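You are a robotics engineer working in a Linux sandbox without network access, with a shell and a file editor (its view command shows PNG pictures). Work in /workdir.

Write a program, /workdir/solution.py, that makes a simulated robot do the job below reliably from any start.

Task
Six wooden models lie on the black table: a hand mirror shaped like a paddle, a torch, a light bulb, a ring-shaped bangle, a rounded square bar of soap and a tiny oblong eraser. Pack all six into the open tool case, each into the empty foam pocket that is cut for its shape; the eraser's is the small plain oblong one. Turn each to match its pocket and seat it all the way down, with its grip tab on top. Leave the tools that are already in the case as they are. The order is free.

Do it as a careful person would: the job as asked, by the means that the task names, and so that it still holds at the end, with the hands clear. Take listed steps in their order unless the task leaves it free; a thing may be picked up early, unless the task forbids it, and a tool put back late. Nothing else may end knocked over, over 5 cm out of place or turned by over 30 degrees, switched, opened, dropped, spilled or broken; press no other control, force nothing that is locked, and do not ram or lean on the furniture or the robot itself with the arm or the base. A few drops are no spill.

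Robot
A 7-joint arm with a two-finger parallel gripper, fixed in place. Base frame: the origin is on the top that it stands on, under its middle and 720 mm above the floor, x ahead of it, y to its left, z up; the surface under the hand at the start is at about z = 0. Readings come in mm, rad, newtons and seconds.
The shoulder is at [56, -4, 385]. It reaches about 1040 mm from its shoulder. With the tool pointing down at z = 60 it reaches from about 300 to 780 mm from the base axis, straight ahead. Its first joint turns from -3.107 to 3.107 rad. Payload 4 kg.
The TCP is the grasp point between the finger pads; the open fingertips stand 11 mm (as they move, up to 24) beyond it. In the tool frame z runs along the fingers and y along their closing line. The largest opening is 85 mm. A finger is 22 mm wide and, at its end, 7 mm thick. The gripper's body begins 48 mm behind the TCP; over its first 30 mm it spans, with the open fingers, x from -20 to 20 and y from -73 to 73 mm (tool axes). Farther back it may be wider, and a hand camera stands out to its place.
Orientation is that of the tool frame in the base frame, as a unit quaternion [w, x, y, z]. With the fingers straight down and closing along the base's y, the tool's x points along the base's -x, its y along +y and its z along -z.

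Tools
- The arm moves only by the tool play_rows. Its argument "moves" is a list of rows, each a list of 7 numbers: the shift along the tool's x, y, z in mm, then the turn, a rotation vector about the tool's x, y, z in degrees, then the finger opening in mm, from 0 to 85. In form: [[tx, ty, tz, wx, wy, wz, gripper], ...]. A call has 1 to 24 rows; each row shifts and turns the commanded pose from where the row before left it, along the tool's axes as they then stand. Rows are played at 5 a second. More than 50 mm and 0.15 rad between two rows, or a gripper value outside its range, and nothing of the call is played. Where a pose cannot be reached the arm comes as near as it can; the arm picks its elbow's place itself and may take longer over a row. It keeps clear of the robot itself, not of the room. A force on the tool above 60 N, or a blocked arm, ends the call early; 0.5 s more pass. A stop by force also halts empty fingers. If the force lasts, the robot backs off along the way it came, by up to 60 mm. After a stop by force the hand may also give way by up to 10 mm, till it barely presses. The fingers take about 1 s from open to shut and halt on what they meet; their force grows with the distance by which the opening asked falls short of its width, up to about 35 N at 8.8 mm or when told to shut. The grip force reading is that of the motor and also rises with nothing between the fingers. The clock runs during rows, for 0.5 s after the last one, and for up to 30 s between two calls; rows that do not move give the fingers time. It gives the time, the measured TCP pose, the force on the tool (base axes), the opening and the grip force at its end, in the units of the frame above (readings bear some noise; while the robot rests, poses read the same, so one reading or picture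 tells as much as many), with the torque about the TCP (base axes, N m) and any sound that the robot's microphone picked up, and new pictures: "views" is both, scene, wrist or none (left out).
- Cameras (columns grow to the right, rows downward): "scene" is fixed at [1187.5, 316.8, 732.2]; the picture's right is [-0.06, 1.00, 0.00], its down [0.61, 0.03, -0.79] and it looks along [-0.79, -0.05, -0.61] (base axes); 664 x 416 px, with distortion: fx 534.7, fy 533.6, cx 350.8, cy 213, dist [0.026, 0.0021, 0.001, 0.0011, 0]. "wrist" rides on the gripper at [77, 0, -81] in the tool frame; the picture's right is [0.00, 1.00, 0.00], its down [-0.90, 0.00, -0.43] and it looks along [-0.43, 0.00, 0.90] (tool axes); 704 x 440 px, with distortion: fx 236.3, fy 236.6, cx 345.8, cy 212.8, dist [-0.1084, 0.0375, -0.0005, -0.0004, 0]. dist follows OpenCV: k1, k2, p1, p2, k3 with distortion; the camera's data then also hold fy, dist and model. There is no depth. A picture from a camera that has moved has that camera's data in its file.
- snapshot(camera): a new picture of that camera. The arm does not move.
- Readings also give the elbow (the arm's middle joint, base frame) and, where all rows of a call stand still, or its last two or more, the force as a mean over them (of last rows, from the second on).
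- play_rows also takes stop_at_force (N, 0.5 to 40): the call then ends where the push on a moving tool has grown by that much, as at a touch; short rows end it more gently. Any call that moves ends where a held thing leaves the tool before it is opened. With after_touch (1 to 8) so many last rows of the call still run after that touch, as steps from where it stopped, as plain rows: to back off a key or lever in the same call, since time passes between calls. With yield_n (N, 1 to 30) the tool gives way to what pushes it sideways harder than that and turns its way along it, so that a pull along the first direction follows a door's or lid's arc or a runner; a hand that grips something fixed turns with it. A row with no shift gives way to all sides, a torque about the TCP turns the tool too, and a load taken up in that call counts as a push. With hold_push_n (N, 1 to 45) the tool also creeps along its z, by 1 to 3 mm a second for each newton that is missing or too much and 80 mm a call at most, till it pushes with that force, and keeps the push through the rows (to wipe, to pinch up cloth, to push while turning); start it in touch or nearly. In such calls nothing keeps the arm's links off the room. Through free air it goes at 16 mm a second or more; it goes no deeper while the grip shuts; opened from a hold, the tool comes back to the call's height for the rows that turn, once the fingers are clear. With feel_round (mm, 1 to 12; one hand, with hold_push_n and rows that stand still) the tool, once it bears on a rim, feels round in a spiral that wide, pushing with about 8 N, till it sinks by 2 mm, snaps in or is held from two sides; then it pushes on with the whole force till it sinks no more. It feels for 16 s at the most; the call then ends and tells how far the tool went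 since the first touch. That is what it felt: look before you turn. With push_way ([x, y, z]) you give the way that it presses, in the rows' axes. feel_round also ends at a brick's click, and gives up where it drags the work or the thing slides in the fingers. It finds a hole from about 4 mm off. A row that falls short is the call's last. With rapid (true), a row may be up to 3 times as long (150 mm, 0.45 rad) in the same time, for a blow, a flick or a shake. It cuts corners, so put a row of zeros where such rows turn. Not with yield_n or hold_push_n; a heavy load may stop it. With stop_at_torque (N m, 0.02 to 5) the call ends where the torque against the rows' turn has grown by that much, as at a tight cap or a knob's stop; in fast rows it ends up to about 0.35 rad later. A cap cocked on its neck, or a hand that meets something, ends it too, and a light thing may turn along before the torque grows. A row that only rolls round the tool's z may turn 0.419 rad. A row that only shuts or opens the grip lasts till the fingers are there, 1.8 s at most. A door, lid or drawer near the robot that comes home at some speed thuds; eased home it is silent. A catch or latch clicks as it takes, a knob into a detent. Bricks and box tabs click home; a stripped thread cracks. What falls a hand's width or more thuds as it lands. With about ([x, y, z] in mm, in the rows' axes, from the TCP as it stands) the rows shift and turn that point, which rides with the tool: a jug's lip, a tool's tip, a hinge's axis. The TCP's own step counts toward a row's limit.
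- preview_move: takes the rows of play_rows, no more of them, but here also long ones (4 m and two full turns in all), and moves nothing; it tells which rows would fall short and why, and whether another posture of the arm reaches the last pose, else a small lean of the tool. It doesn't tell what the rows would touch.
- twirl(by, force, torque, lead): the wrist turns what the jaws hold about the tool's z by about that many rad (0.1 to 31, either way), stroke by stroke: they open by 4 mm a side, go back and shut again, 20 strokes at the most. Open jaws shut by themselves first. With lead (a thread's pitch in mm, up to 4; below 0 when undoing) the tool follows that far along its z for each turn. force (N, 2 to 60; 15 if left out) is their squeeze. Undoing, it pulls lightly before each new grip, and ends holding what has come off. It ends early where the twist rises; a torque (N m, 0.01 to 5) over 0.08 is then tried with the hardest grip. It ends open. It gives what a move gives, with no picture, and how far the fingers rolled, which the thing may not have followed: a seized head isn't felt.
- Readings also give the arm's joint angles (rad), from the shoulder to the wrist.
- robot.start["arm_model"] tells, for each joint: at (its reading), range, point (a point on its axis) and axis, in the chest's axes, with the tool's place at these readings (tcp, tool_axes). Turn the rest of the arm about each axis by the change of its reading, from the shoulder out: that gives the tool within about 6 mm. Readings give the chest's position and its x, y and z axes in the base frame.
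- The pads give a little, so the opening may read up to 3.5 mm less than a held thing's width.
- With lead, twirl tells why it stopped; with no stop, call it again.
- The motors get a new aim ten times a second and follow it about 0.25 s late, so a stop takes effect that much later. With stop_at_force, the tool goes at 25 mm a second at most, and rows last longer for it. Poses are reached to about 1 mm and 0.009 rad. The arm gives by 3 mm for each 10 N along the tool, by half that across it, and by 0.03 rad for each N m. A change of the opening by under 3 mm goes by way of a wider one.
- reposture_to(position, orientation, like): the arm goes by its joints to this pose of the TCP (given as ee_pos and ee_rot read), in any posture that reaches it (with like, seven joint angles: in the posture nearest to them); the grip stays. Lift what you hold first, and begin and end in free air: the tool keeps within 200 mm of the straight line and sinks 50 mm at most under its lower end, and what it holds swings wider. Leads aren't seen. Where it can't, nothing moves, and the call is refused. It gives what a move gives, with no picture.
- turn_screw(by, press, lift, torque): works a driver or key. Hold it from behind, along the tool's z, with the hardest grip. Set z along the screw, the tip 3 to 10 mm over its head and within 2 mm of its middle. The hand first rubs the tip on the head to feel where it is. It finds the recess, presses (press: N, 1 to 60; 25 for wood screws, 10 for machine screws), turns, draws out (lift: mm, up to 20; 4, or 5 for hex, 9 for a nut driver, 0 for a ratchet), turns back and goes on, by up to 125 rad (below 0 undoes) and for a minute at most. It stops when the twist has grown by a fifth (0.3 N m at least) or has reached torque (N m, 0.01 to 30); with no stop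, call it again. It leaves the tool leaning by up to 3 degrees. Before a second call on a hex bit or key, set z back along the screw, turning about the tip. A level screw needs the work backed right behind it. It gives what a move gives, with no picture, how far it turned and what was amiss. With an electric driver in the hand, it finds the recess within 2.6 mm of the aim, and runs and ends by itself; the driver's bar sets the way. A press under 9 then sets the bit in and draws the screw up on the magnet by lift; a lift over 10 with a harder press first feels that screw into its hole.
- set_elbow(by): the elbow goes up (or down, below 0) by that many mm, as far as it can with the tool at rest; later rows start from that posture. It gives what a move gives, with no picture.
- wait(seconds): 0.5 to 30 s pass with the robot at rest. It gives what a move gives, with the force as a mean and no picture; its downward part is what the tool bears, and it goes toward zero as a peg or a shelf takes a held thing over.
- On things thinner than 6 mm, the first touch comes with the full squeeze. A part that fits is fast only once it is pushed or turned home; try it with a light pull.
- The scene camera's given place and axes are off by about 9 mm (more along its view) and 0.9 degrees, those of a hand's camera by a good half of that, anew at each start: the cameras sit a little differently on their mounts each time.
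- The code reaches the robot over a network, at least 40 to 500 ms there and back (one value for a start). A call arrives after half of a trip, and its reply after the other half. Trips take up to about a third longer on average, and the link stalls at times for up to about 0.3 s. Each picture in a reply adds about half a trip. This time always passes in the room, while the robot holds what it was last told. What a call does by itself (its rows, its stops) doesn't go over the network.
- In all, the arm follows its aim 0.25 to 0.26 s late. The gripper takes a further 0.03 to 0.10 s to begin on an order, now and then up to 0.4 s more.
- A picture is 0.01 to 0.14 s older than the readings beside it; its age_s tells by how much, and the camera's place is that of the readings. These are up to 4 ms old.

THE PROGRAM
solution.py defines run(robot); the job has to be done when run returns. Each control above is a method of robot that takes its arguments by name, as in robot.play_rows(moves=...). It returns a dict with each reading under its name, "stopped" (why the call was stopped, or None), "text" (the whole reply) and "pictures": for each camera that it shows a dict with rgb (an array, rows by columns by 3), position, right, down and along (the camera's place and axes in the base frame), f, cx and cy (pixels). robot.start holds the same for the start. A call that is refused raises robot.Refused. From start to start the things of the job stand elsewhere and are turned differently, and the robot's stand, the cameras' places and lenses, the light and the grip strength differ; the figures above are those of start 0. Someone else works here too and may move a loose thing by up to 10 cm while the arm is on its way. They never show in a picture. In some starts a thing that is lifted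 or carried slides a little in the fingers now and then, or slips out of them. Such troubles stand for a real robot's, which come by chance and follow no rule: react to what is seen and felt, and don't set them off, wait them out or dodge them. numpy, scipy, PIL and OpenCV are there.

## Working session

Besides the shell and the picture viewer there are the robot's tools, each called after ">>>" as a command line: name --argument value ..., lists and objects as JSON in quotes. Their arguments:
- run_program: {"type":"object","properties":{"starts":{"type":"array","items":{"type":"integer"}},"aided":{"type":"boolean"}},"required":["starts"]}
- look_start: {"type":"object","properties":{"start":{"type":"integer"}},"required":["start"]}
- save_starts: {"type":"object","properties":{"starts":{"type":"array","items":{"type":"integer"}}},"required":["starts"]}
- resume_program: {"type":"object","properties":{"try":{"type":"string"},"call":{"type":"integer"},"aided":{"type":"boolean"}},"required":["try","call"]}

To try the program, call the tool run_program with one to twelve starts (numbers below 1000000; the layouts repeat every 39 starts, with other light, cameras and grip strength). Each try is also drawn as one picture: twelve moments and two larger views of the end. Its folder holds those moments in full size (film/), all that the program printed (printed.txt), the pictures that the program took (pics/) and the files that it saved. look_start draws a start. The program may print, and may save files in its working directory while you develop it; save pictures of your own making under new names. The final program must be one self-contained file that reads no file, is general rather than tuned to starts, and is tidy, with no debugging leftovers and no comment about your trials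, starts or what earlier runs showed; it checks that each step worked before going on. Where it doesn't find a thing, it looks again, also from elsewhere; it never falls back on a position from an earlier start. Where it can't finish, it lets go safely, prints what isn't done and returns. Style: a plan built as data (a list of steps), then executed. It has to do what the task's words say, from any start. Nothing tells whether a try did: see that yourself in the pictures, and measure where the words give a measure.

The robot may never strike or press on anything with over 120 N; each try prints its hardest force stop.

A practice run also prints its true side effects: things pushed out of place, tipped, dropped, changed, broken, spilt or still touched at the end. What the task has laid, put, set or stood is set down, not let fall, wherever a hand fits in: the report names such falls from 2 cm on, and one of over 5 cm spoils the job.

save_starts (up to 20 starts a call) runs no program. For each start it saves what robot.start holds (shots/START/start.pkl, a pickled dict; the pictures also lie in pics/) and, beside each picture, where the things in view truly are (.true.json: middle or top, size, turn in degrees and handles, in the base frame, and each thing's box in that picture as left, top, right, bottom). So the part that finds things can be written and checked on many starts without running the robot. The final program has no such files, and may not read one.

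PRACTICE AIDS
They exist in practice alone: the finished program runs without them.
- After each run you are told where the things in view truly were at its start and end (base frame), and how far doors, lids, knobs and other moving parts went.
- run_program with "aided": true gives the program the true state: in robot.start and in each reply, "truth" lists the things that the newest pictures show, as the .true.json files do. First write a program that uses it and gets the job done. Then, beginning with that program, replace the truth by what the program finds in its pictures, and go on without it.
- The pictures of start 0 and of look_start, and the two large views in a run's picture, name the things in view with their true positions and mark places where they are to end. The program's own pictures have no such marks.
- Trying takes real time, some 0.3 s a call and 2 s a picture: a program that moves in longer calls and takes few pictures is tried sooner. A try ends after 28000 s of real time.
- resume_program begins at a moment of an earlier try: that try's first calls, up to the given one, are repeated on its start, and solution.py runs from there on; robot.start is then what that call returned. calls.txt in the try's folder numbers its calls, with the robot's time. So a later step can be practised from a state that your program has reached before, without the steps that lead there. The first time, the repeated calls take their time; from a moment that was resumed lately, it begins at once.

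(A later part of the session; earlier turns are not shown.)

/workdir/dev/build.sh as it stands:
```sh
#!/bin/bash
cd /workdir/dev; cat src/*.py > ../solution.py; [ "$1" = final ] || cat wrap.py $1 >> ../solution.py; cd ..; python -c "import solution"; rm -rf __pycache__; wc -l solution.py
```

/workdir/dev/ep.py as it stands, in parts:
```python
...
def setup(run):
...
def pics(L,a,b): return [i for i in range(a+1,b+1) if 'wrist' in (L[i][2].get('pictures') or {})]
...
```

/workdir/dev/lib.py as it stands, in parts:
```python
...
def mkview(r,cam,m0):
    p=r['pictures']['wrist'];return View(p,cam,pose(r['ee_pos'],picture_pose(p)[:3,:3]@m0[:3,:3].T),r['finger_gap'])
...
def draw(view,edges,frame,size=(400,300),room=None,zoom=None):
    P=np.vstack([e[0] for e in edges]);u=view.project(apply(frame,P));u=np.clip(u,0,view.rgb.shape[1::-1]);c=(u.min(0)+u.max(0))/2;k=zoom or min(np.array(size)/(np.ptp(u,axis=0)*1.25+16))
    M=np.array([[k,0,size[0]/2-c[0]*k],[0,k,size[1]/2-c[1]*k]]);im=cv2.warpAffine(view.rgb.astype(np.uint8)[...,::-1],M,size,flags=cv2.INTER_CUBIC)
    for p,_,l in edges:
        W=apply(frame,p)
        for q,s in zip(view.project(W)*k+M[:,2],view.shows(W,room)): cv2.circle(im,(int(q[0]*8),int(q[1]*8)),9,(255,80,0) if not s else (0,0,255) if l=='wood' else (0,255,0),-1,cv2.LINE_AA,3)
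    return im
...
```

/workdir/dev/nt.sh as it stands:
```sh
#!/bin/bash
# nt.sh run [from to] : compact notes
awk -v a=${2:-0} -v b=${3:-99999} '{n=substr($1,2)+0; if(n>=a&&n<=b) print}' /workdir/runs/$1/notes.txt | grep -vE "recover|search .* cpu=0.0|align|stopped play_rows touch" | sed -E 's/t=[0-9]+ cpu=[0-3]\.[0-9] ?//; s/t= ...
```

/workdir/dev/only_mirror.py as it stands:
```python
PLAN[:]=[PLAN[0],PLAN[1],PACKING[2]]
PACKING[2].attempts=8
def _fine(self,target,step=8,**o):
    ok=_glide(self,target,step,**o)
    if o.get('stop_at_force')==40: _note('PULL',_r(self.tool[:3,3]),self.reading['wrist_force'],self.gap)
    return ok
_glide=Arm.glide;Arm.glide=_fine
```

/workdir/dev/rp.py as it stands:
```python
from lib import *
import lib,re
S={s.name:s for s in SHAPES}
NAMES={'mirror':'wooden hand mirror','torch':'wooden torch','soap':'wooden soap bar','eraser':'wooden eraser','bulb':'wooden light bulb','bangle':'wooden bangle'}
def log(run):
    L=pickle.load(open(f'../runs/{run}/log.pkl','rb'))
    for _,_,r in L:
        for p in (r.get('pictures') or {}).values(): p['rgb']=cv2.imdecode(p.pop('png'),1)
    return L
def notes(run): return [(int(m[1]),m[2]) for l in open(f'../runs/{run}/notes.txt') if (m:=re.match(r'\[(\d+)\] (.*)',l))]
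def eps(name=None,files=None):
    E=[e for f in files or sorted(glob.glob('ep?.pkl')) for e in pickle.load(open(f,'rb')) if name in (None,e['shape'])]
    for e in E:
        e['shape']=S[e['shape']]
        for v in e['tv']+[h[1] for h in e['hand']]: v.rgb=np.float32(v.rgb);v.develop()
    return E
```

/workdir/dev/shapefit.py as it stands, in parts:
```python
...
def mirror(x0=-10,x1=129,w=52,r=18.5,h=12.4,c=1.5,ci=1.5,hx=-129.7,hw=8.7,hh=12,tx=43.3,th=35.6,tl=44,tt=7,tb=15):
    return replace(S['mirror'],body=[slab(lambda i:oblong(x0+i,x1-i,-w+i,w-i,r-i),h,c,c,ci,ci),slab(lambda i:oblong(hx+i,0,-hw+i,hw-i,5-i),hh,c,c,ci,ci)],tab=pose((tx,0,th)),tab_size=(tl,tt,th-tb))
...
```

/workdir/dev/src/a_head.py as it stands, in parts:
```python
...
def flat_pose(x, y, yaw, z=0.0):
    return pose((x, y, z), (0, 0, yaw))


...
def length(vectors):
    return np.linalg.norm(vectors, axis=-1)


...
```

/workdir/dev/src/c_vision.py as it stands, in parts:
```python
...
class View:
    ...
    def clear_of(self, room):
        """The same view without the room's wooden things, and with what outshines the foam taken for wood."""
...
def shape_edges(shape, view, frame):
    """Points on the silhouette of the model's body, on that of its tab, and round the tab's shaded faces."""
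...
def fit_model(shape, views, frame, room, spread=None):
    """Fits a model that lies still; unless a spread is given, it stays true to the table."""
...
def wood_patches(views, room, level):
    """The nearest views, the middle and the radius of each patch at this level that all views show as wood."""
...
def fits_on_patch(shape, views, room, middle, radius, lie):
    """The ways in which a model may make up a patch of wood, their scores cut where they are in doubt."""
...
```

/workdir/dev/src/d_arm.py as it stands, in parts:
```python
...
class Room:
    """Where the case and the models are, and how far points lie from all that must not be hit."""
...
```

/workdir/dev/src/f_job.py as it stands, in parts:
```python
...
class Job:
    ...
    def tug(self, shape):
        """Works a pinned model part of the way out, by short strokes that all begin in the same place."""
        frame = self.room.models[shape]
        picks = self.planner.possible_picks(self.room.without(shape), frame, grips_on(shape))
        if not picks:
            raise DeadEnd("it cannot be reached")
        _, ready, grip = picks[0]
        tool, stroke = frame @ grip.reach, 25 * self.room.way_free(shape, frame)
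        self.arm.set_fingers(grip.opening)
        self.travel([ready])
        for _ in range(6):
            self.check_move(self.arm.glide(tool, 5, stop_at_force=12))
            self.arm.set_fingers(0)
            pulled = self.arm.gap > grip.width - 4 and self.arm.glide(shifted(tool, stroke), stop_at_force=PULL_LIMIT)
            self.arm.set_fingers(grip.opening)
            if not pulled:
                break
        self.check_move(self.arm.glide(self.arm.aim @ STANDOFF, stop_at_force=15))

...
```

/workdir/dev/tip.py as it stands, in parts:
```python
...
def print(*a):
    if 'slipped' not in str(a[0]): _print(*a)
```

>>> run_program --starts '[226,265,304,343,382,421,460,499]' --aided true

```text
start 226: the program ran to its end; ended at 3 s after 1 calls; force stops 0; side effects: none; picture: runs/032_start226/film.png
truly, at the start (base frame, mm): wooden hand mirror middle [430.0, 17.0, 68.0], turned 80.0 degrees; mirror pocket top [501.0, -351.0, 200.0], turned 0.0 degrees; wooden bangle middle [156.0, 353.0, 16.0], turned -146.0 degrees; bangle pocket top [492.0, -257.0, 203.0], turned 60.0 degrees; wooden eraser middle [268.0, 503.0, 16.0], turned 137.0 degrees; eraser pocket top [410.0, -302.0, 202.0], turned -90.0 degrees; wooden soap bar middle [411.0, 480.0, 20.0], turned -151.0 degrees; soap pocket top [587.0, -255.0, 200.0], turned -90.0 degrees; wooden light bulb middle [280.0, 288.0, 38.0], turned 168.0 degrees; bulb pocket top [578.0, -175.0, 181.0], turned -128.0 degrees; wooden torch middle [628.0, 194.0, 29.0], turned 75.0 degrees; torch pocket top [648.0, -99.0, 192.0], turned -180.0 degrees; near case latch middle [339.0, 21.0, 181.0], turned to 176.0 degrees (shut 0.0, open 176.0)
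truly, at the end (base frame, mm): wooden hand mirror middle [430.0, 17.0, 68.0], turned 80.0 degrees; mirror pocket top [501.0, -351.0, 200.0], turned 0.0 degrees; wooden bangle middle [156.0, 353.0, 16.0], turned -146.0 degrees; bangle pocket top [492.0, -257.0, 203.0], turned 60.0 degrees; wooden eraser middle [268.0, 503.0, 16.0], turned 137.0 degrees; eraser pocket top [410.0, -302.0, 202.0], turned -90.0 degrees; wooden soap bar middle [411.0, 480.0, 20.0], turned -151.0 degrees; soap pocket top [587.0, -255.0, 200.0], turned -90.0 degrees; wooden light bulb middle [280.0, 288.0, 38.0], turned 168.0 degrees; bulb pocket top [578.0, -175.0, 181.0], turned -128.0 degrees; wooden torch middle [628.0, 194.0, 29.0], turned 75.0 degrees; torch pocket top [648.0, -99.0, 192.0], turned -180.0 degrees; near case latch middle [339.0, 21.0, 181.0], turned to 176.0 degrees (shut 0.0, open 176.0)
truly, parts that move: near case latch turns from 0 (shut) to 176 (open) degrees: 176 at the start, 176 to 176 on the way, 176 at the end
grip 16.4

start 265: the program ran to its end; ended at 3 s after 1 calls; force stops 0; side effects: none; picture: runs/032_start265/film.png
truly, at the start (base frame, mm): wooden hand mirror middle [430.0, 17.0, 68.0], turned 80.0 degrees; mirror pocket top [500.0, -352.0, 200.0], turned 0.0 degrees; wooden bangle middle [157.0, 353.0, 16.0], turned -146.0 degrees; bangle pocket top [492.0, -257.0, 203.0], turned 60.0 degrees; wooden eraser middle [268.0, 503.0, 16.0], turned 137.0 degrees; eraser pocket top [410.0, -302.0, 202.0], turned -90.0 degrees; wooden soap bar middle [411.0, 480.0, 20.0], turned -151.0 degrees; soap pocket top [586.0, -256.0, 200.0], turned -90.0 degrees; wooden light bulb middle [280.0, 288.0, 38.0], turned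 168.0 degrees; wooden torch middle [628.0, 194.0, 29.0], turned 75.0 degrees; torch pocket top [648.0, -99.0, 192.0], turned -180.0 degrees; large wooden spanner middle [393.0, -174.0, 222.0], turned 1.0 degrees; wooden screwdriver middle [380.0, -102.0, 217.0], turned 179.0 degrees; wooden perfume bottle middle [314.0, -307.0, 215.0], turned 27.0 degrees; perfume bottle cap middle [315.0, -344.0, 203.0], turned 28.0 degrees; near stay arm middle [192.0, -350.0, 265.0], turned to -0.0 degrees (shut -4.0, open 175.0)
truly, at the end (base frame, mm): wooden hand mirror middle [430.0, 17.0, 68.0], turned 80.0 degrees; mirror pocket top [500.0, -352.0, 200.0], turned 0.0 degrees; wooden bangle middle [157.0, 353.0, 16.0], turned -146.0 degrees; bangle pocket top [492.0, -257.0, 203.0], turned 60.0 degrees; wooden eraser middle [268.0, 503.0, 16.0], turned 137.0 degrees; eraser pocket top [410.0, -302.0, 202.0], turned -90.0 degrees; wooden soap bar middle [411.0, 480.0, 20.0], turned -151.0 degrees; soap pocket top [586.0, -256.0, 200.0], turned -90.0 degrees; wooden light bulb middle [280.0, 288.0, 38.0], turned 168.0 degrees; wooden torch middle [628.0, 194.0, 29.0], turned 75.0 degrees; torch pocket top [648.0, -99.0, 192.0], turned -180.0 degrees; large wooden spanner middle [393.0, -174.0, 222.0], turned 1.0 degrees; wooden screwdriver middle [380.0, -102.0, 217.0], turned 179.0 degrees; wooden perfume bottle middle [314.0, -307.0, 215.0], turned 27.0 degrees; perfume bottle cap middle [315.0, -344.0, 203.0], turned 28.0 degrees; near stay arm middle [192.0, -350.0, 265.0], turned to -0.0 degrees (shut -4.0, open 175.0)
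truly, parts that move: near stay arm turns from -4 (shut) to 175 (open) degrees: -0 at the start, -0 to -0 on the way, -0 at the end
grip 29.4

start 304: the program ran to its end; ended at 3 s after 1 calls; force stops 0; side effects: none; picture: runs/032_start304/film.png
truly, at the start (base frame, mm): wooden hand mirror middle [430.0, 17.0, 68.0], turned 80.0 degrees; mirror pocket top [500.0, -352.0, 200.0], turned 0.0 degrees; wooden bangle middle [157.0, 353.0, 16.0], turned -146.0 degrees; bangle pocket top [492.0, -257.0, 203.0], turned 60.0 degrees; wooden eraser middle [268.0, 503.0, 16.0], turned 137.0 degrees; eraser pocket top [410.0, -302.0, 202.0], turned -90.0 degrees; wooden soap bar middle [411.0, 480.0, 20.0], turned -151.0 degrees; soap pocket top [586.0, -256.0, 200.0], turned -90.0 degrees; wooden light bulb middle [280.0, 288.0, 38.0], turned 168.0 degrees; bulb pocket top [578.0, -175.0, 181.0], turned -128.0 degrees; wooden torch middle [628.0, 194.0, 29.0], turned 75.0 degrees; torch pocket top [648.0, -99.0, 192.0], turned -180.0 degrees; large wooden spanner middle [393.0, -174.0, 222.0], turned 1.0 degrees; wooden screwdriver middle [380.0, -102.0, 217.0], turned 179.0 degrees; wooden perfume bottle middle [314.0, -307.0, 215.0], turned 27.0 degrees; near case latch middle [339.0, 21.0, 181.0], turned to 176.0 degrees (shut 0.0, open 176.0)
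truly, at the end (base frame, mm): wooden hand mirror middle [430.0, 17.0, 68.0], turned 80.0 degrees; mirror pocket top [500.0, -352.0, 200.0], turned 0.0 degrees; wooden bangle middle [157.0, 353.0, 16.0], turned -146.0 degrees; bangle pocket top [492.0, -257.0, 203.0], turned 60.0 degrees; wooden eraser middle [268.0, 503.0, 16.0], turned 137.0 degrees; eraser pocket top [410.0, -302.0, 202.0], turned -90.0 degrees; wooden soap bar middle [411.0, 480.0, 20.0], turned -151.0 degrees; soap pocket top [586.0, -256.0, 200.0], turned -90.0 degrees; wooden light bulb middle [280.0, 288.0, 38.0], turned 168.0 degrees; bulb pocket top [578.0, -175.0, 181.0], turned -128.0 degrees; wooden torch middle [628.0, 194.0, 29.0], turned 75.0 degrees; torch pocket top [648.0, -99.0, 192.0], turned -180.0 degrees; large wooden spanner middle [393.0, -174.0, 222.0], turned 1.0 degrees; wooden screwdriver middle [380.0, -102.0, 217.0], turned 179.0 degrees; wooden perfume bottle middle [314.0, -307.0, 215.0], turned 27.0 degrees; near case latch middle [339.0, 21.0, 181.0], turned to 176.0 degrees (shut 0.0, open 176.0)
truly, parts that move: near case latch turns from 0 (shut) to 176 (open) degrees: 176 at the start, 176 to 176 on the way, 176 at the end
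grip 27.8

start 343: the program ran to its end; ended at 3 s after 1 calls; force stops 0; side effects: none; picture: runs/032_start343/film.png
truly, at the start (base frame, mm): wooden hand mirror middle [430.0, 17.0, 68.0], turned 80.0 degrees; mirror pocket top [500.0, -352.0, 200.0], turned 0.0 degrees; wooden bangle middle [157.0, 353.0, 16.0], turned -146.0 degrees; bangle pocket top [492.0, -257.0, 203.0], turned 60.0 degrees; wooden eraser middle [268.0, 503.0, 16.0], turned 137.0 degrees; eraser pocket top [410.0, -302.0, 202.0], turned -90.0 degrees; wooden soap bar middle [411.0, 480.0, 20.0], turned -151.0 degrees; soap pocket top [586.0, -256.0, 200.0], turned -90.0 degrees; wooden light bulb middle [280.0, 288.0, 38.0], turned 168.0 degrees; bulb pocket top [578.0, -175.0, 181.0], turned -128.0 degrees; wooden torch middle [628.0, 194.0, 29.0], turned 75.0 degrees; torch pocket top [648.0, -99.0, 192.0], turned -180.0 degrees; wooden screwdriver middle [380.0, -102.0, 217.0], turned 179.0 degrees; near case latch middle [339.0, 21.0, 181.0], turned to 176.0 degrees (shut 0.0, open 176.0); large wooden spanner middle [393.0, -174.0, 222.0], turned 1.0 degrees; far case latch middle [699.0, 21.0, 192.0], turned to 176.0 degrees (shut 0.0, open 176.0)
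truly, at the end (base frame, mm): wooden hand mirror middle [430.0, 17.0, 68.0], turned 80.0 degrees; mirror pocket top [500.0, -352.0, 200.0], turned 0.0 degrees; wooden bangle middle [157.0, 353.0, 16.0], turned -146.0 degrees; bangle pocket top [492.0, -257.0, 203.0], turned 60.0 degrees; wooden eraser middle [268.0, 503.0, 16.0], turned 137.0 degrees; eraser pocket top [410.0, -302.0, 202.0], turned -90.0 degrees; wooden soap bar middle [411.0, 480.0, 20.0], turned -151.0 degrees; soap pocket top [586.0, -256.0, 200.0], turned -90.0 degrees; wooden light bulb middle [280.0, 288.0, 38.0], turned 168.0 degrees; bulb pocket top [578.0, -175.0, 181.0], turned -128.0 degrees; wooden torch middle [628.0, 194.0, 29.0], turned 75.0 degrees; torch pocket top [648.0, -99.0, 192.0], turned -180.0 degrees; wooden screwdriver middle [380.0, -102.0, 217.0], turned 179.0 degrees; near case latch middle [339.0, 21.0, 181.0], turned to 176.0 degrees (shut 0.0, open 176.0); large wooden spanner middle [393.0, -174.0, 222.0], turned 1.0 degrees; far case latch middle [699.0, 21.0, 192.0], turned to 176.0 degrees (shut 0.0, open 176.0)
truly, parts that move: near case latch turns from 0 (shut) to 176 (open) degrees: 176 at the start, 176 to 176 on the way, 176 at the end; far case latch turns from 0 (shut) to 176 (open) degrees: 176 at the start, 176 to 176 on the way, 176 at the end
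grip 16.8

start 382: the program ran to its end; ended at 3 s after 1 calls; force stops 0; side effects: none; picture: runs/032_start382/film.png
truly, at the start (base frame, mm): wooden hand mirror middle [430.0, 17.0, 68.0], turned 80.0 degrees; mirror pocket top [500.0, -352.0, 200.0], turned 0.0 degrees; wooden bangle middle [157.0, 353.0, 16.0], turned -146.0 degrees; bangle pocket top [492.0, -257.0, 203.0], turned 60.0 degrees; wooden eraser middle [268.0, 503.0, 16.0], turned 137.0 degrees; eraser pocket top [410.0, -302.0, 202.0], turned -90.0 degrees; wooden soap bar middle [411.0, 480.0, 20.0], turned -151.0 degrees; soap pocket top [586.0, -256.0, 200.0], turned -90.0 degrees; wooden light bulb middle [280.0, 288.0, 38.0], turned 168.0 degrees; bulb pocket top [578.0, -175.0, 181.0], turned -128.0 degrees; wooden torch middle [628.0, 194.0, 29.0], turned 75.0 degrees; torch pocket top [648.0, -99.0, 192.0], turned -180.0 degrees; near case latch middle [339.0, 21.0, 181.0], turned to 176.0 degrees (shut 0.0, open 176.0); wooden screwdriver middle [380.0, -102.0, 217.0], turned 179.0 degrees; large wooden spanner middle [393.0, -174.0, 222.0], turned 1.0 degrees
truly, at the end (base frame, mm): wooden hand mirror middle [430.0, 17.0, 68.0], turned 80.0 degrees; mirror pocket top [500.0, -352.0, 200.0], turned 0.0 degrees; wooden bangle middle [157.0, 353.0, 16.0], turned -146.0 degrees; bangle pocket top [492.0, -257.0, 203.0], turned 60.0 degrees; wooden eraser middle [268.0, 503.0, 16.0], turned 137.0 degrees; eraser pocket top [410.0, -302.0, 202.0], turned -90.0 degrees; wooden soap bar middle [411.0, 480.0, 20.0], turned -151.0 degrees; soap pocket top [586.0, -256.0, 200.0], turned -90.0 degrees; wooden light bulb middle [280.0, 288.0, 38.0], turned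 168.0 degrees; bulb pocket top [578.0, -175.0, 181.0], turned -128.0 degrees; wooden torch middle [628.0, 194.0, 29.0], turned 75.0 degrees; torch pocket top [648.0, -99.0, 192.0], turned -180.0 degrees; near case latch middle [339.0, 21.0, 181.0], turned to 176.0 degrees (shut 0.0, open 176.0); wooden screwdriver middle [380.0, -102.0, 217.0], turned 179.0 degrees; large wooden spanner middle [393.0, -174.0, 222.0], turned 1.0 degrees
truly, parts that move: near case latch turns from 0 (shut) to 176 (open) degrees: 176 at the start, 176 to 176 on the way, 176 at the end
grip 34.2

start 421: the program ran to its end; ended at 3 s after 1 calls; force stops 0; side effects: none; picture: runs/032_start421/film.png
truly, at the start (base frame, mm): wooden hand mirror middle [430.0, 17.0, 68.0], turned 80.0 degrees; mirror pocket top [500.0, -352.0, 200.0], turned 0.0 degrees; wooden bangle middle [157.0, 353.0, 16.0], turned -146.0 degrees; bangle pocket top [492.0, -257.0, 203.0], turned 60.0 degrees; wooden eraser middle [268.0, 503.0, 16.0], turned 137.0 degrees; eraser pocket top [410.0, -302.0, 202.0], turned -90.0 degrees; wooden soap bar middle [411.0, 480.0, 20.0], turned -151.0 degrees; soap pocket top [586.0, -256.0, 200.0], turned -90.0 degrees; wooden light bulb middle [280.0, 288.0, 38.0], turned 168.0 degrees; wooden torch middle [628.0, 194.0, 29.0], turned 75.0 degrees; torch pocket top [648.0, -99.0, 192.0], turned -180.0 degrees; near case latch middle [339.0, 21.0, 181.0], turned to 176.0 degrees (shut 0.0, open 176.0); wooden screwdriver middle [380.0, -102.0, 217.0], turned 179.0 degrees; large wooden spanner middle [393.0, -174.0, 222.0], turned 1.0 degrees
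truly, at the end (base frame, mm): wooden hand mirror middle [430.0, 17.0, 68.0], turned 80.0 degrees; mirror pocket top [500.0, -352.0, 200.0], turned 0.0 degrees; wooden bangle middle [157.0, 353.0, 16.0], turned -146.0 degrees; bangle pocket top [492.0, -257.0, 203.0], turned 60.0 degrees; wooden eraser middle [268.0, 503.0, 16.0], turned 137.0 degrees; eraser pocket top [410.0, -302.0, 202.0], turned -90.0 degrees; wooden soap bar middle [411.0, 480.0, 20.0], turned -151.0 degrees; soap pocket top [586.0, -256.0, 200.0], turned -90.0 degrees; wooden light bulb middle [280.0, 288.0, 38.0], turned 168.0 degrees; wooden torch middle [628.0, 194.0, 29.0], turned 75.0 degrees; torch pocket top [648.0, -99.0, 192.0], turned -180.0 degrees; near case latch middle [339.0, 21.0, 181.0], turned to 176.0 degrees (shut 0.0, open 176.0); wooden screwdriver middle [380.0, -102.0, 217.0], turned 179.0 degrees; large wooden spanner middle [393.0, -174.0, 222.0], turned 1.0 degrees
truly, parts that move: near case latch turns from 0 (shut) to 176 (open) degrees: 176 at the start, 176 to 176 on the way, 176 at the end
grip 35.1

start 460: the program ran to its end; ended at 3 s after 1 calls; force stops 0; side effects: none; picture: runs/032_start460/film.png
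truly, at the start (base frame, mm): wooden hand mirror middle [430.0, 17.0, 68.0], turned 80.0 degrees; mirror pocket top [500.0, -352.0, 200.0], turned 0.0 degrees; wooden bangle middle [157.0, 353.0, 16.0], turned -146.0 degrees; bangle pocket top [492.0, -257.0, 203.0], turned 60.0 degrees; wooden eraser middle [268.0, 503.0, 16.0], turned 137.0 degrees; eraser pocket top [410.0, -302.0, 202.0], turned -90.0 degrees; wooden soap bar middle [411.0, 480.0, 20.0], turned -151.0 degrees; soap pocket top [586.0, -256.0, 200.0], turned -90.0 degrees; wooden light bulb middle [280.0, 288.0, 38.0], turned 168.0 degrees; bulb pocket top [578.0, -175.0, 181.0], turned -128.0 degrees; wooden torch middle [628.0, 194.0, 29.0], turned 75.0 degrees; torch pocket top [648.0, -99.0, 192.0], turned -180.0 degrees; near case latch middle [339.0, 21.0, 181.0], turned to 176.0 degrees (shut 0.0, open 176.0); wooden screwdriver middle [380.0, -102.0, 217.0], turned 179.0 degrees; far case latch middle [699.0, 21.0, 192.0], turned to 176.0 degrees (shut 0.0, open 176.0)
truly, at the end (base frame, mm): wooden hand mirror middle [430.0, 17.0, 68.0], turned 80.0 degrees; mirror pocket top [500.0, -352.0, 200.0], turned 0.0 degrees; wooden bangle middle [157.0, 353.0, 16.0], turned -146.0 degrees; bangle pocket top [492.0, -257.0, 203.0], turned 60.0 degrees; wooden eraser middle [268.0, 503.0, 16.0], turned 137.0 degrees; eraser pocket top [410.0, -302.0, 202.0], turned -90.0 degrees; wooden soap bar middle [411.0, 480.0, 20.0], turned -151.0 degrees; soap pocket top [586.0, -256.0, 200.0], turned -90.0 degrees; wooden light bulb middle [280.0, 288.0, 38.0], turned 168.0 degrees; bulb pocket top [578.0, -175.0, 181.0], turned -128.0 degrees; wooden torch middle [628.0, 194.0, 29.0], turned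 75.0 degrees; torch pocket top [648.0, -99.0, 192.0], turned -180.0 degrees; near case latch middle [339.0, 21.0, 181.0], turned to 176.0 degrees (shut 0.0, open 176.0); wooden screwdriver middle [380.0, -102.0, 217.0], turned 179.0 degrees; far case latch middle [699.0, 21.0, 192.0], turned to 176.0 degrees (shut 0.0, open 176.0)
truly, parts that move: near case latch turns from 0 (shut) to 176 (open) degrees: 176 at the start, 176 to 176 on the way, 176 at the end; far case latch turns from 0 (shut) to 176 (open) degrees: 176 at the start, 176 to 176 on the way, 176 at the end
grip 15.9

start 499: the program ran to its end; ended at 3 s after 1 calls; force stops 0; side effects: none; picture: runs/032_start499/film.png
truly, at the start (base frame, mm): wooden hand mirror middle [430.0, 17.0, 68.0], turned 80.0 degrees; mirror pocket top [500.0, -352.0, 200.0], turned 0.0 degrees; wooden bangle middle [157.0, 353.0, 16.0], turned -146.0 degrees; bangle pocket top [492.0, -257.0, 203.0], turned 60.0 degrees; wooden eraser middle [268.0, 503.0, 16.0], turned 137.0 degrees; eraser pocket top [410.0, -302.0, 202.0], turned -90.0 degrees; wooden soap bar middle [411.0, 480.0, 20.0], turned -151.0 degrees; soap pocket top [586.0, -256.0, 200.0], turned -90.0 degrees; wooden light bulb middle [280.0, 288.0, 38.0], turned 168.0 degrees; bulb pocket top [578.0, -175.0, 181.0], turned -128.0 degrees; wooden torch middle [628.0, 194.0, 29.0], turned 75.0 degrees; torch pocket top [648.0, -99.0, 192.0], turned -180.0 degrees; near case latch middle [339.0, 21.0, 181.0], turned to 176.0 degrees (shut 0.0, open 176.0); wooden screwdriver middle [380.0, -102.0, 217.0], turned 179.0 degrees; far case latch middle [699.0, 21.0, 192.0], turned to 176.0 degrees (shut 0.0, open 176.0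)
truly, at the end (base frame, mm): wooden hand mirror middle [430.0, 17.0, 68.0], turned 80.0 degrees; mirror pocket top [500.0, -352.0, 200.0], turned 0.0 degrees; wooden bangle middle [157.0, 353.0, 16.0], turned -146.0 degrees; bangle pocket top [492.0, -257.0, 203.0], turned 60.0 degrees; wooden eraser middle [268.0, 503.0, 16.0], turned 137.0 degrees; eraser pocket top [410.0, -302.0, 202.0], turned -90.0 degrees; wooden soap bar middle [411.0, 480.0, 20.0], turned -151.0 degrees; soap pocket top [586.0, -256.0, 200.0], turned -90.0 degrees; wooden light bulb middle [280.0, 288.0, 38.0], turned 168.0 degrees; bulb pocket top [578.0, -175.0, 181.0], turned -128.0 degrees; wooden torch middle [628.0, 194.0, 29.0], turned 75.0 degrees; torch pocket top [648.0, -99.0, 192.0], turned -180.0 degrees; near case latch middle [339.0, 21.0, 181.0], turned to 176.0 degrees (shut 0.0, open 176.0); wooden screwdriver middle [380.0, -102.0, 217.0], turned 179.0 degrees; far case latch middle [699.0, 21.0, 192.0], turned to 176.0 degrees (shut 0.0, open 176.0)
truly, parts that move: near case latch turns from 0 (shut) to 176 (open) degrees: 176 at the start, 176 to 176 on the way, 176 at the end; far case latch turns from 0 (shut) to 176 (open) degrees: 176 at the start, 176 to 176 on the way, 176 at the end
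grip 16.1
```

```bash
cd /workdir/dev; sed -i 's/25 \* self.room.way_free/35 * self.room.way_free/' src/f_job.py; ./build.sh only_mirror.py
```

```text
2047 solution.py
```

>>> run_program --starts '[460,343,421]' --aided true

```text
start 460: the program ran to its end; ended at 499 s after 225 calls; force stops 0; side effects: none; picture: runs/033_start460/film.png
truly, at the start (base frame, mm): wooden hand mirror middle [430.0, 17.0, 68.0], turned 80.0 degrees; mirror pocket top [500.0, -352.0, 200.0], turned 0.0 degrees; wooden bangle middle [157.0, 353.0, 16.0], turned -146.0 degrees; bangle pocket top [492.0, -257.0, 203.0], turned 60.0 degrees; wooden eraser middle [268.0, 503.0, 16.0], turned 137.0 degrees; eraser pocket top [410.0, -302.0, 202.0], turned -90.0 degrees; wooden soap bar middle [411.0, 480.0, 20.0], turned -151.0 degrees; soap pocket top [586.0, -256.0, 200.0], turned -90.0 degrees; wooden light bulb middle [280.0, 288.0, 38.0], turned 168.0 degrees; bulb pocket top [578.0, -175.0, 181.0], turned -128.0 degrees; wooden torch middle [628.0, 194.0, 29.0], turned 75.0 degrees; torch pocket top [648.0, -99.0, 192.0], turned -180.0 degrees; near case latch middle [339.0, 21.0, 181.0], turned to 176.0 degrees (shut 0.0, open 176.0); wooden screwdriver middle [380.0, -102.0, 217.0], turned 179.0 degrees; far case latch middle [699.0, 21.0, 192.0], turned to 176.0 degrees (shut 0.0, open 176.0)
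truly, at the end (base frame, mm): wooden hand mirror middle [500.0, -349.0, 216.0], turned 0.0 degrees; mirror pocket top [501.0, -349.0, 198.0], turned 0.0 degrees; wooden bangle middle [157.0, 353.0, 16.0], turned -146.0 degrees; bangle pocket top [493.0, -255.0, 200.0], turned 60.0 degrees; wooden eraser middle [268.0, 503.0, 16.0], turned 137.0 degrees; eraser pocket top [411.0, -299.0, 199.0], turned -90.0 degrees; wooden soap bar middle [411.0, 480.0, 20.0], turned -151.0 degrees; soap pocket top [587.0, -253.0, 197.0], turned -90.0 degrees; wooden light bulb middle [280.0, 288.0, 38.0], turned 168.0 degrees; bulb pocket top [578.0, -173.0, 176.0], turned -128.0 degrees; wooden torch middle [628.0, 194.0, 29.0], turned 75.0 degrees; torch pocket top [648.0, -97.0, 186.0], turned -180.0 degrees; tool case middle [521.0, -230.0, 145.0], turned -90.0 degrees; large wooden spanner middle [393.0, -172.0, 217.0], turned 1.0 degrees; wooden perfume bottle middle [314.0, -305.0, 212.0], turned 0.0 degrees; perfume bottle cap middle [315.0, -342.0, 200.0], turned 0.0 degrees
truly, parts that move: near case latch turns from 0 (shut) to 176 (open) degrees: 176 at the start, 176 to 176 on the way, 176 at the end; far case latch turns from 0 (shut) to 176 (open) degrees: 176 at the start, 176 to 176 on the way, 176 at the end
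pack the mirror: it had to be drawn into the open first
pack the mirror: it had to be drawn into the open first
pack the mirror: the arm was stopped (stopped in row 11: the force on the tool changed by as much as was asked; the commanded pose now lies on the row's line, as far along as the tool got)
Not packed: bulb, torch, soap, bangle, eraser.

start 343: the program ran to its end; ended at 530 s after 251 calls; force stops 0; side effects: none; picture: runs/033_start343/film.png
truly, at the start (base frame, mm): wooden hand mirror middle [430.0, 17.0, 68.0], turned 80.0 degrees; mirror pocket top [500.0, -352.0, 200.0], turned 0.0 degrees; wooden bangle middle [157.0, 353.0, 16.0], turned -146.0 degrees; bangle pocket top [492.0, -257.0, 203.0], turned 60.0 degrees; wooden eraser middle [268.0, 503.0, 16.0], turned 137.0 degrees; eraser pocket top [410.0, -302.0, 202.0], turned -90.0 degrees; wooden soap bar middle [411.0, 480.0, 20.0], turned -151.0 degrees; soap pocket top [586.0, -256.0, 200.0], turned -90.0 degrees; wooden light bulb middle [280.0, 288.0, 38.0], turned 168.0 degrees; bulb pocket top [578.0, -175.0, 181.0], turned -128.0 degrees; wooden torch middle [628.0, 194.0, 29.0], turned 75.0 degrees; torch pocket top [648.0, -99.0, 192.0], turned -180.0 degrees; wooden screwdriver middle [380.0, -102.0, 217.0], turned 179.0 degrees; near case latch middle [339.0, 21.0, 181.0], turned to 176.0 degrees (shut 0.0, open 176.0); large wooden spanner middle [393.0, -174.0, 222.0], turned 1.0 degrees; far case latch middle [699.0, 21.0, 192.0], turned to 176.0 degrees (shut 0.0, open 176.0)
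truly, at the end (base frame, mm): wooden hand mirror middle [501.0, -349.0, 216.0], turned 0.0 degrees; mirror pocket top [500.0, -349.0, 198.0], turned 0.0 degrees; wooden bangle middle [157.0, 353.0, 16.0], turned -146.0 degrees; bangle pocket top [493.0, -255.0, 200.0], turned 60.0 degrees; wooden eraser middle [268.0, 503.0, 16.0], turned 137.0 degrees; eraser pocket top [411.0, -299.0, 199.0], turned -90.0 degrees; wooden soap bar middle [411.0, 480.0, 20.0], turned -151.0 degrees; soap pocket top [587.0, -253.0, 197.0], turned -90.0 degrees; wooden light bulb middle [280.0, 288.0, 38.0], turned 168.0 degrees; bulb pocket top [578.0, -173.0, 176.0], turned -128.0 degrees; wooden torch middle [628.0, 194.0, 29.0], turned 75.0 degrees; torch pocket top [648.0, -97.0, 186.0], turned -180.0 degrees; tool case middle [521.0, -230.0, 145.0], turned -90.0 degrees; large wooden spanner middle [393.0, -172.0, 217.0], turned 1.0 degrees; wooden perfume bottle middle [314.0, -305.0, 212.0], turned 0.0 degrees; perfume bottle cap middle [315.0, -342.0, 200.0], turned 0.0 degrees
truly, parts that move: near case latch turns from 0 (shut) to 176 (open) degrees: 176 at the start, 176 to 176 on the way, 176 at the end; far case latch turns from 0 (shut) to 176 (open) degrees: 176 at the start, 176 to 176 on the way, 176 at the end
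pack the mirror: it had to be drawn into the open first
pack the mirror: it had to be drawn into the open first
pack the mirror: it had to be drawn into the open first
Not packed: bulb, torch, soap, bangle, eraser.

start 421: the program ran to its end; ended at 401 s after 170 calls; force stops 0; side effects: none; picture: runs/033_start421/film.png
truly, at the start (base frame, mm): wooden hand mirror middle [430.0, 17.0, 68.0], turned 80.0 degrees; mirror pocket top [500.0, -352.0, 200.0], turned 0.0 degrees; wooden bangle middle [157.0, 353.0, 16.0], turned -146.0 degrees; bangle pocket top [492.0, -257.0, 203.0], turned 60.0 degrees; wooden eraser middle [268.0, 503.0, 16.0], turned 137.0 degrees; eraser pocket top [410.0, -302.0, 202.0], turned -90.0 degrees; wooden soap bar middle [411.0, 480.0, 20.0], turned -151.0 degrees; soap pocket top [586.0, -256.0, 200.0], turned -90.0 degrees; wooden light bulb middle [280.0, 288.0, 38.0], turned 168.0 degrees; wooden torch middle [628.0, 194.0, 29.0], turned 75.0 degrees; torch pocket top [648.0, -99.0, 192.0], turned -180.0 degrees; near case latch middle [339.0, 21.0, 181.0], turned to 176.0 degrees (shut 0.0, open 176.0); wooden screwdriver middle [380.0, -102.0, 217.0], turned 179.0 degrees; large wooden spanner middle [393.0, -174.0, 222.0], turned 1.0 degrees
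truly, at the end (base frame, mm): wooden hand mirror middle [501.0, -349.0, 216.0], turned 0.0 degrees; mirror pocket top [501.0, -349.0, 198.0], turned 0.0 degrees; wooden bangle middle [157.0, 353.0, 16.0], turned -146.0 degrees; bangle pocket top [493.0, -255.0, 200.0], turned 60.0 degrees; wooden eraser middle [268.0, 503.0, 16.0], turned 137.0 degrees; eraser pocket top [411.0, -299.0, 199.0], turned -90.0 degrees; wooden soap bar middle [411.0, 480.0, 20.0], turned -151.0 degrees; soap pocket top [587.0, -253.0, 197.0], turned -90.0 degrees; wooden light bulb middle [280.0, 288.0, 38.0], turned 168.0 degrees; wooden torch middle [628.0, 194.0, 29.0], turned 75.0 degrees; torch pocket top [649.0, -97.0, 186.0], turned 180.0 degrees; tool case middle [521.0, -230.0, 145.0], turned -90.0 degrees; large wooden spanner middle [393.0, -172.0, 217.0], turned 1.0 degrees; wooden perfume bottle middle [314.0, -304.0, 212.0], turned 0.0 degrees; perfume bottle cap middle [315.0, -341.0, 200.0], turned 0.0 degrees; large wooden claw hammer middle [703.0, -264.0, 226.0], turned -90.0 degrees
truly, parts that move: near case latch turns from 0 (shut) to 176 (open) degrees: 176 at the start, 176 to 176 on the way, 176 at the end; far case latch turns from 0 (shut) to 176 (open) degrees: 176 at the start, 176 to 176 on the way, 176 at the end; near stay arm turns from -4 (shut) to 175 (open) degrees: -0 at the start, -0 to -0 on the way, -0 at the end; red sunglasses left temple turns from 88 (shut) to 0 (open) degrees: -0 at the start, -0 to -0 on the way, -0 at the end; red sunglasses right temple turns from 88 (shut) to 0 (open) degrees: 0 at the start, 0 to 0 on the way, 0 at the end
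pack the mirror: it had to be drawn into the open first
Not packed: bulb, torch, soap, bangle, eraser.
```

```bash
cd /workdir/dev; cat > pl.sh <<'E'
for d in ../runs/$1_start*; do r=$(basename $d); echo == $r; ./nt.sh $r 30 999 | grep -E "inspect mirror|PULL|grasp mirror|stopped|SOUND" | awk '/PULL/{printf "%s|%s|%s ", $4,$7,$9; next}{print ""; printf "%s   ",$0}' | sed -E 's/inspect mirror.*true/true/' | cut -c1-220; echo; done
E
bash pl.sh 033
```

```text
== 033_start343

[42] true [430 17 68] z [49 87]   88.5|-17.8|6.7 90.4|-17.3|7.2 89.3|-18.2|7 89.1|-18|7.2 87.7|-17|7.4 87.7|-15.5|7.2 
[88] true [433 34 69] z [48 89]   107|-14.6|7.1 106|-15.7|7.2 105.2|-17.8|7.3 104.2|-17.1|7.1 104.8|-17.2|6.9 105.7|-17|7.3 
[135] true [434 43 69] z [49 89]   112.8|-16.3|7.2 114.7|-15.6|7 114.2|-16.6|7.4 113.2|-18.2|7.2 113.9|-17.3|7 115.9|-16.9|7.1 
[186] true [436 57 69] z [49 89]   
[192] grasp mirror (44 20.3 [-0.1 2.3 0.2])   98.9|3.5|44 217.5|-0.1|44 218.6|-0.2|44 
[225] true [487 268 18] z [0 36]   
[231] grasp mirror (6.9 20.8 [-0.2 0.4 0.8])   308.3|-1|6.9 

== 033_start421

[71] true [430 17 68] z [49 87]   88|-21.2|7.3 83.2|-27.3|7.1 83.3|-23.5|7 
[108] true [437 63 69] z [49 89]   
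[114] grasp mirror (43.9 43.4 [-0.1 0 0.6])   105|0.2|43.9 224.1|-0.1|44.2 224.3|-0.1|44.2 
[146] true [489 268 18] z [0 36]   
[152] grasp mirror (7.1 44.7 [0.7 -1 0.2])   305.9|0|7.1 

== 033_start460

[38] true [430 17 68] z [49 87]   91.2|-17|6.6 90.2|-19.5|7.3 90.5|-17.6|7.4 89.8|-17.5|7 88.9|-18.9|7.2 89.4|-17.4|7.4 
[85] true [434 40 69] z [49 89]   109.6|-18.6|6.9 110.2|-17.2|7.2 109.2|-18.9|7.3 110.5|-18.6|7.1 110.3|-18.9|7.1 110.9|-18.6|7.2 
[132] true [436 55 69] z [49 89]   
[138] grasp mirror (44 19.7 [-0.7 -2.4 0.1])   97.8|0.1|44 123.6|20|44.6 
[140] SETBACK lift the arm was stopped (stopped in row 11: the force on the tool changed by as much as was asked; the commanded pose now lies on the r   
[163] true [439 81 69] z [49 89]   
[170] grasp mirror (44.2 19.8 [-1.2 -2.6 0.5])   123.3|-0.6|44.2 183.2|-27.4|44.2 203.2|0|44.2 
[201] true [485 266 18] z [0 36]   
[207] grasp mirror (6.8 19.7 [0 -0.5 0.6])   304.3|-0.3|6.8 
```

```bash
cd /workdir/dev; export OMP_NUM_THREADS=1 OPENBLAS_NUM_THREADS=1; ./nt.sh 033_start460 130 195; ./nt.sh 033_start421 0 72; python - <<'E'
from rp import *
L=log('033_start460')
for i in [*range(137,150),*range(170,176)]:
    n,k,r=L[i];print(i,n,len(k.get('moves',[])),k.get('moves',[[0]])[0][:3] and np.round(k.get('moves',[[0]*3])[0][:3],1),r['ee_pos'],r['wrist_force'],r['finger_gap'],r['stopped'])
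E
```

```text
[132] inspect mirror [0 1.1 0] yaw 0.3 tilt 0.1/1 true [436 55 69] z [49 89]
[132] grip mirror w=44 lean=-0 esc=[18 119 45] goal=[-25 520 -15] tilt=2 
[136] approach mirror [0.4 1.1 0.2] yaw 0.4 tilt 0.2/1 true [436 55 69] z [49 89]
[138] grasp mirror (44 19.7 [-0.7 -2.4 0.1])
[139] PULL [442 97.8 94.1] [-0.6 0.1 -0.4] 44
[140] PULL [445.1 123.6 93.7] [2.8 20 -1] 44.6
[140] SETBACK lift the arm was stopped (stopped in row 11: the force on the tool changed by as much as was asked; the commanded pose now lies on the r
[154] remeasure_case mirror ([4.9 1.3 11.4 0.5 -1.6 0.2] 0.93)
[163] inspect mirror [0.7 0.8 0] yaw -0.1 tilt 0.4/1 true [439 81 69] z [49 89]
[163] grip mirror w=44 lean=-0 esc=[11 79 45] goal=[-24 520 -14] tilt=2 
[168] approach mirror [1 0.8 0.2] yaw 0.1 tilt 0.4/1 true [439 81 69] z [49 89]
[170] grasp mirror (44.2 19.8 [-1.2 -2.6 0.5])
[171] PULL [445.2 123.3 93.3] [-0.5 -0.6 0.7] 44.2
[172] PULL [452.8 183.2 87.8] [-3.4 -27.4 0] 44.2
[173] PULL [456.4 203.2 137.3] [-0.1 0 -1.6] 44.2
[174] ml  ([0.4 -0.9 -0.6 0.6 0 -3] '[2.2 1.3 0.8] yaw 0.9 tilt 0.2/2 true [451 160 112] z [89 135]' 44.2 '0.84/0.9')
[176] ml  ([0.3 -0.8 -1 1.1 0.1 -2.9] '[0.7 0.9 0.2] yaw 0.9 tilt 0.5/2 true [487 269 64] z [41 86]' 44.2 '0.90/0.9 SLID')
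[178] ml  ([0 -1 -1 1.4 0.1 -2.8] '[0.1 1 0.9] yaw 0.8 tilt 0.4/2 true [485 267 26] z [5 47]' 44.2 '0.92/0.9')
[181] lower  ([-0 0.2 -0.8 -0 -0 -0.1] [-0.6 -0.7 2.2])
[183] confirm mirror ('[0.6 1 -7.8] yaw 0.8 tilt 0.4/2 true [485 267 26] z [5 47]' 'seat' [-0 0.2 -0.8 -0 -0 -0.1] 0.65)
[194] remeasure_case mirror ([5 0.3 9.6 0.1 -1.6 0.2] 0.94)
[2] spot_case  ([1 -6.4 0.3 -0.1 -0.2 -0.8] 'mount' [-0 0 0 0 0 -0])
[19] measure_case  ([6 3 13.1 0.9 -1.7 0] 'mount' [-0.5 -1.7 -6 -0.6 0.2 -0.2])
[59] survey_table  cpu=41.1 ['mirror']
[59] remeasure_case mirror ([6 3 13.1 0.9 -1.7 0] 0.09)
[64] search mirror cpu=5.5 
[71] inspect mirror [0.3 1.1 -1] yaw 0.3 tilt 0/0 true [430 17 68] z [49 87]
137 play_rows 12 [ 0. -0.  5.] [442.6, 99.0, 93.9] [0.5, 0.2, 0.5] 70.2 None
138 play_rows 2 [0. 0. 0.] [442.1, 97.8, 94.1] [-0.7, -2.4, 0.1] 44.0 None
139 play_rows 2 [-0.5  0.7  0. ] [442.0, 97.8, 94.1] [-0.6, 0.1, -0.4] 44.0 None
140 play_rows 24 [-0. -4.  0.] [445.1, 123.6, 93.7] [2.8, 20.0, -1.0] 44.6 stopped in row 11: the force on the tool changed by as much as was asked; the commanded pose now lies on the row's line, as far along as the tool got
141 play_rows 24 [ 0. -0.  2.] [446.2, 123.2, 93.1] [0.3, -0.2, 0.9] 43.8 stopped in row 4: the force on the tool changed by as much as was asked; the commanded pose now lies on the row's line, as far along as the tool got
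142 play_rows 2 [0. 0. 0.] [446.2, 123.2, 93.1] [-0.2, -0.2, -0.1] 58.5 None
143 play_rows 7 [ 0.  -0.  -7.5] [445.5, 123.7, 138.3] [0.1, 0.0, 0.8] 58.8 None
144 play_rows 2 [0. 0. 0.] [445.5, 123.7, 138.2] [0.2, 0.3, 0.3] 84.9 None
145 reposture_to 0 [0 0 0] [470.4, 152.5, 248.0] [0.4, 0.1, 0.0] 84.9 None
146 reposture_to 0 [0 0 0] [478.2, -106.1, 379.3] [0.6, 0.4, -0.8] 84.9 None
147 play_rows 1 [0. 0. 0.] [478.4, -105.7, 379.0] [-0.4, -0.1, -0.3] 84.9 None
148 reposture_to 0 [0 0 0] [448.4, -156.5, 365.3] [-0.3, -0.3, 0.4] 84.9 None
149 reposture_to 0 [0 0 0] [478.1, -231.3, 411.5] [0.0, 0.6, -0.7] 84.9 None
170 play_rows 2 [0. 0. 0.] [445.2, 123.3, 93.2] [-1.2, -2.6, 0.5] 44.2 None
171 play_rows 2 [-0.5  1.2  0.5] [445.2, 123.3, 93.3] [-0.5, -0.6, 0.7] 44.2 None
172 play_rows 21 [-0. -4. -0.] [452.8, 183.2, 87.8] [-3.4, -27.4, 0.0] 44.2 None
173 play_rows 13 [ 0.   0.  -3.7] [456.4, 203.2, 137.3] [-0.1, 0.0, -1.6] 44.2 None
174 play_rows 1 [0. 0. 0.] [456.4, 203.2, 137.1] [0.5, 0.3, -1.6] 44.2 None
175 reposture_to 0 [0 0 0] [469.4, 308.1, 88.2] [0.6, -0.4, -1.5] 44.2 None
```

```bash
cd /workdir/dev; export OMP_NUM_THREADS=1 OPENBLAS_NUM_THREADS=1; cat > t41.py <<'E'
from ep import *
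import sys
m=S['mirror']
for run in sys.argv[1:]:
    L,N,m0,cam,case=setup(run);room=Room(case)
    a=next(i for i,t in N if t.startswith('measure_case'));b=next(i for i,t in N if t.startswith('survey'))
    V=[mkview(L[i][2],cam,m0) for i in pics(L,a,b)]
    F=flat_pose(430,17,np.radians(80),49)
    for n in sorted({4,len(V)}):
        views=[v.clear_of(room) for v in V[:n]]
        for near,mid,rad in wood_patches(views,room,49):
            if length(mid-F[:3,3])<150:
                print(run,n,len(near),mid,round(rad),[(round(f.score,2),round(f.seen,2),err(f.frame,F).round()) for f in fits_on_patch(m,near,room,mid,rad,PINNED)[:1]], 'truth fit',round(fit_model(m,near,F,room).score,2))
    if run==sys.argv[1]:
        cv2.imwrite('/tmp/m1.png',np.hstack([draw(v,shape_edges(m,v,F),F,room=room) for v in V[:4]]))
E
python t41.py 033_start421 033_start460 033_start343 031_start70 031_start109 031_start148 031_start187
```

```text
033_start421 4 3 [438.33  76.6   49.  ] 80 [] truth fit 0.71
033_start421 10 3 [438.33  76.6   49.  ] 80 [] truth fit 0.73
033_start460 4 3 [431.69 102.4   49.  ] 101 [(np.float64(0.82), 0.43, array([ 2., -1.,  0., -0., -0.,  1.]))] truth fit 0.84
033_start343 4 3 [439.62  75.06  49.  ] 81 [(np.float64(0.89), 0.55, array([ 1., -0., -0., -0.,  0.,  1.]))] truth fit 0.89
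031_start70 4 2 [435.7   76.62  49.  ] 81 [(np.float64(0.83), 0.54, array([ 1., -0.,  0., -0.,  0.,  1.]))] truth fit 0.83
031_start109 4 2 [440.74  75.26  49.  ] 81 [(np.float64(0.83), 0.54, array([ 2., -1.,  0., -0.,  0.,  1.]))] truth fit 0.83
031_start148 4 2 [439.17  76.37  49.  ] 82 [(np.float64(0.85), 0.47, array([1., 0., 0., 0., 0., 0.]))] truth fit 0.85
031_start187 4 3 [431.54 101.67  49.  ] 99 [(np.float64(0.78), 0.41, array([ 1., -1., -0.,  0.,  0.,  1.]))] truth fit 0.82
```

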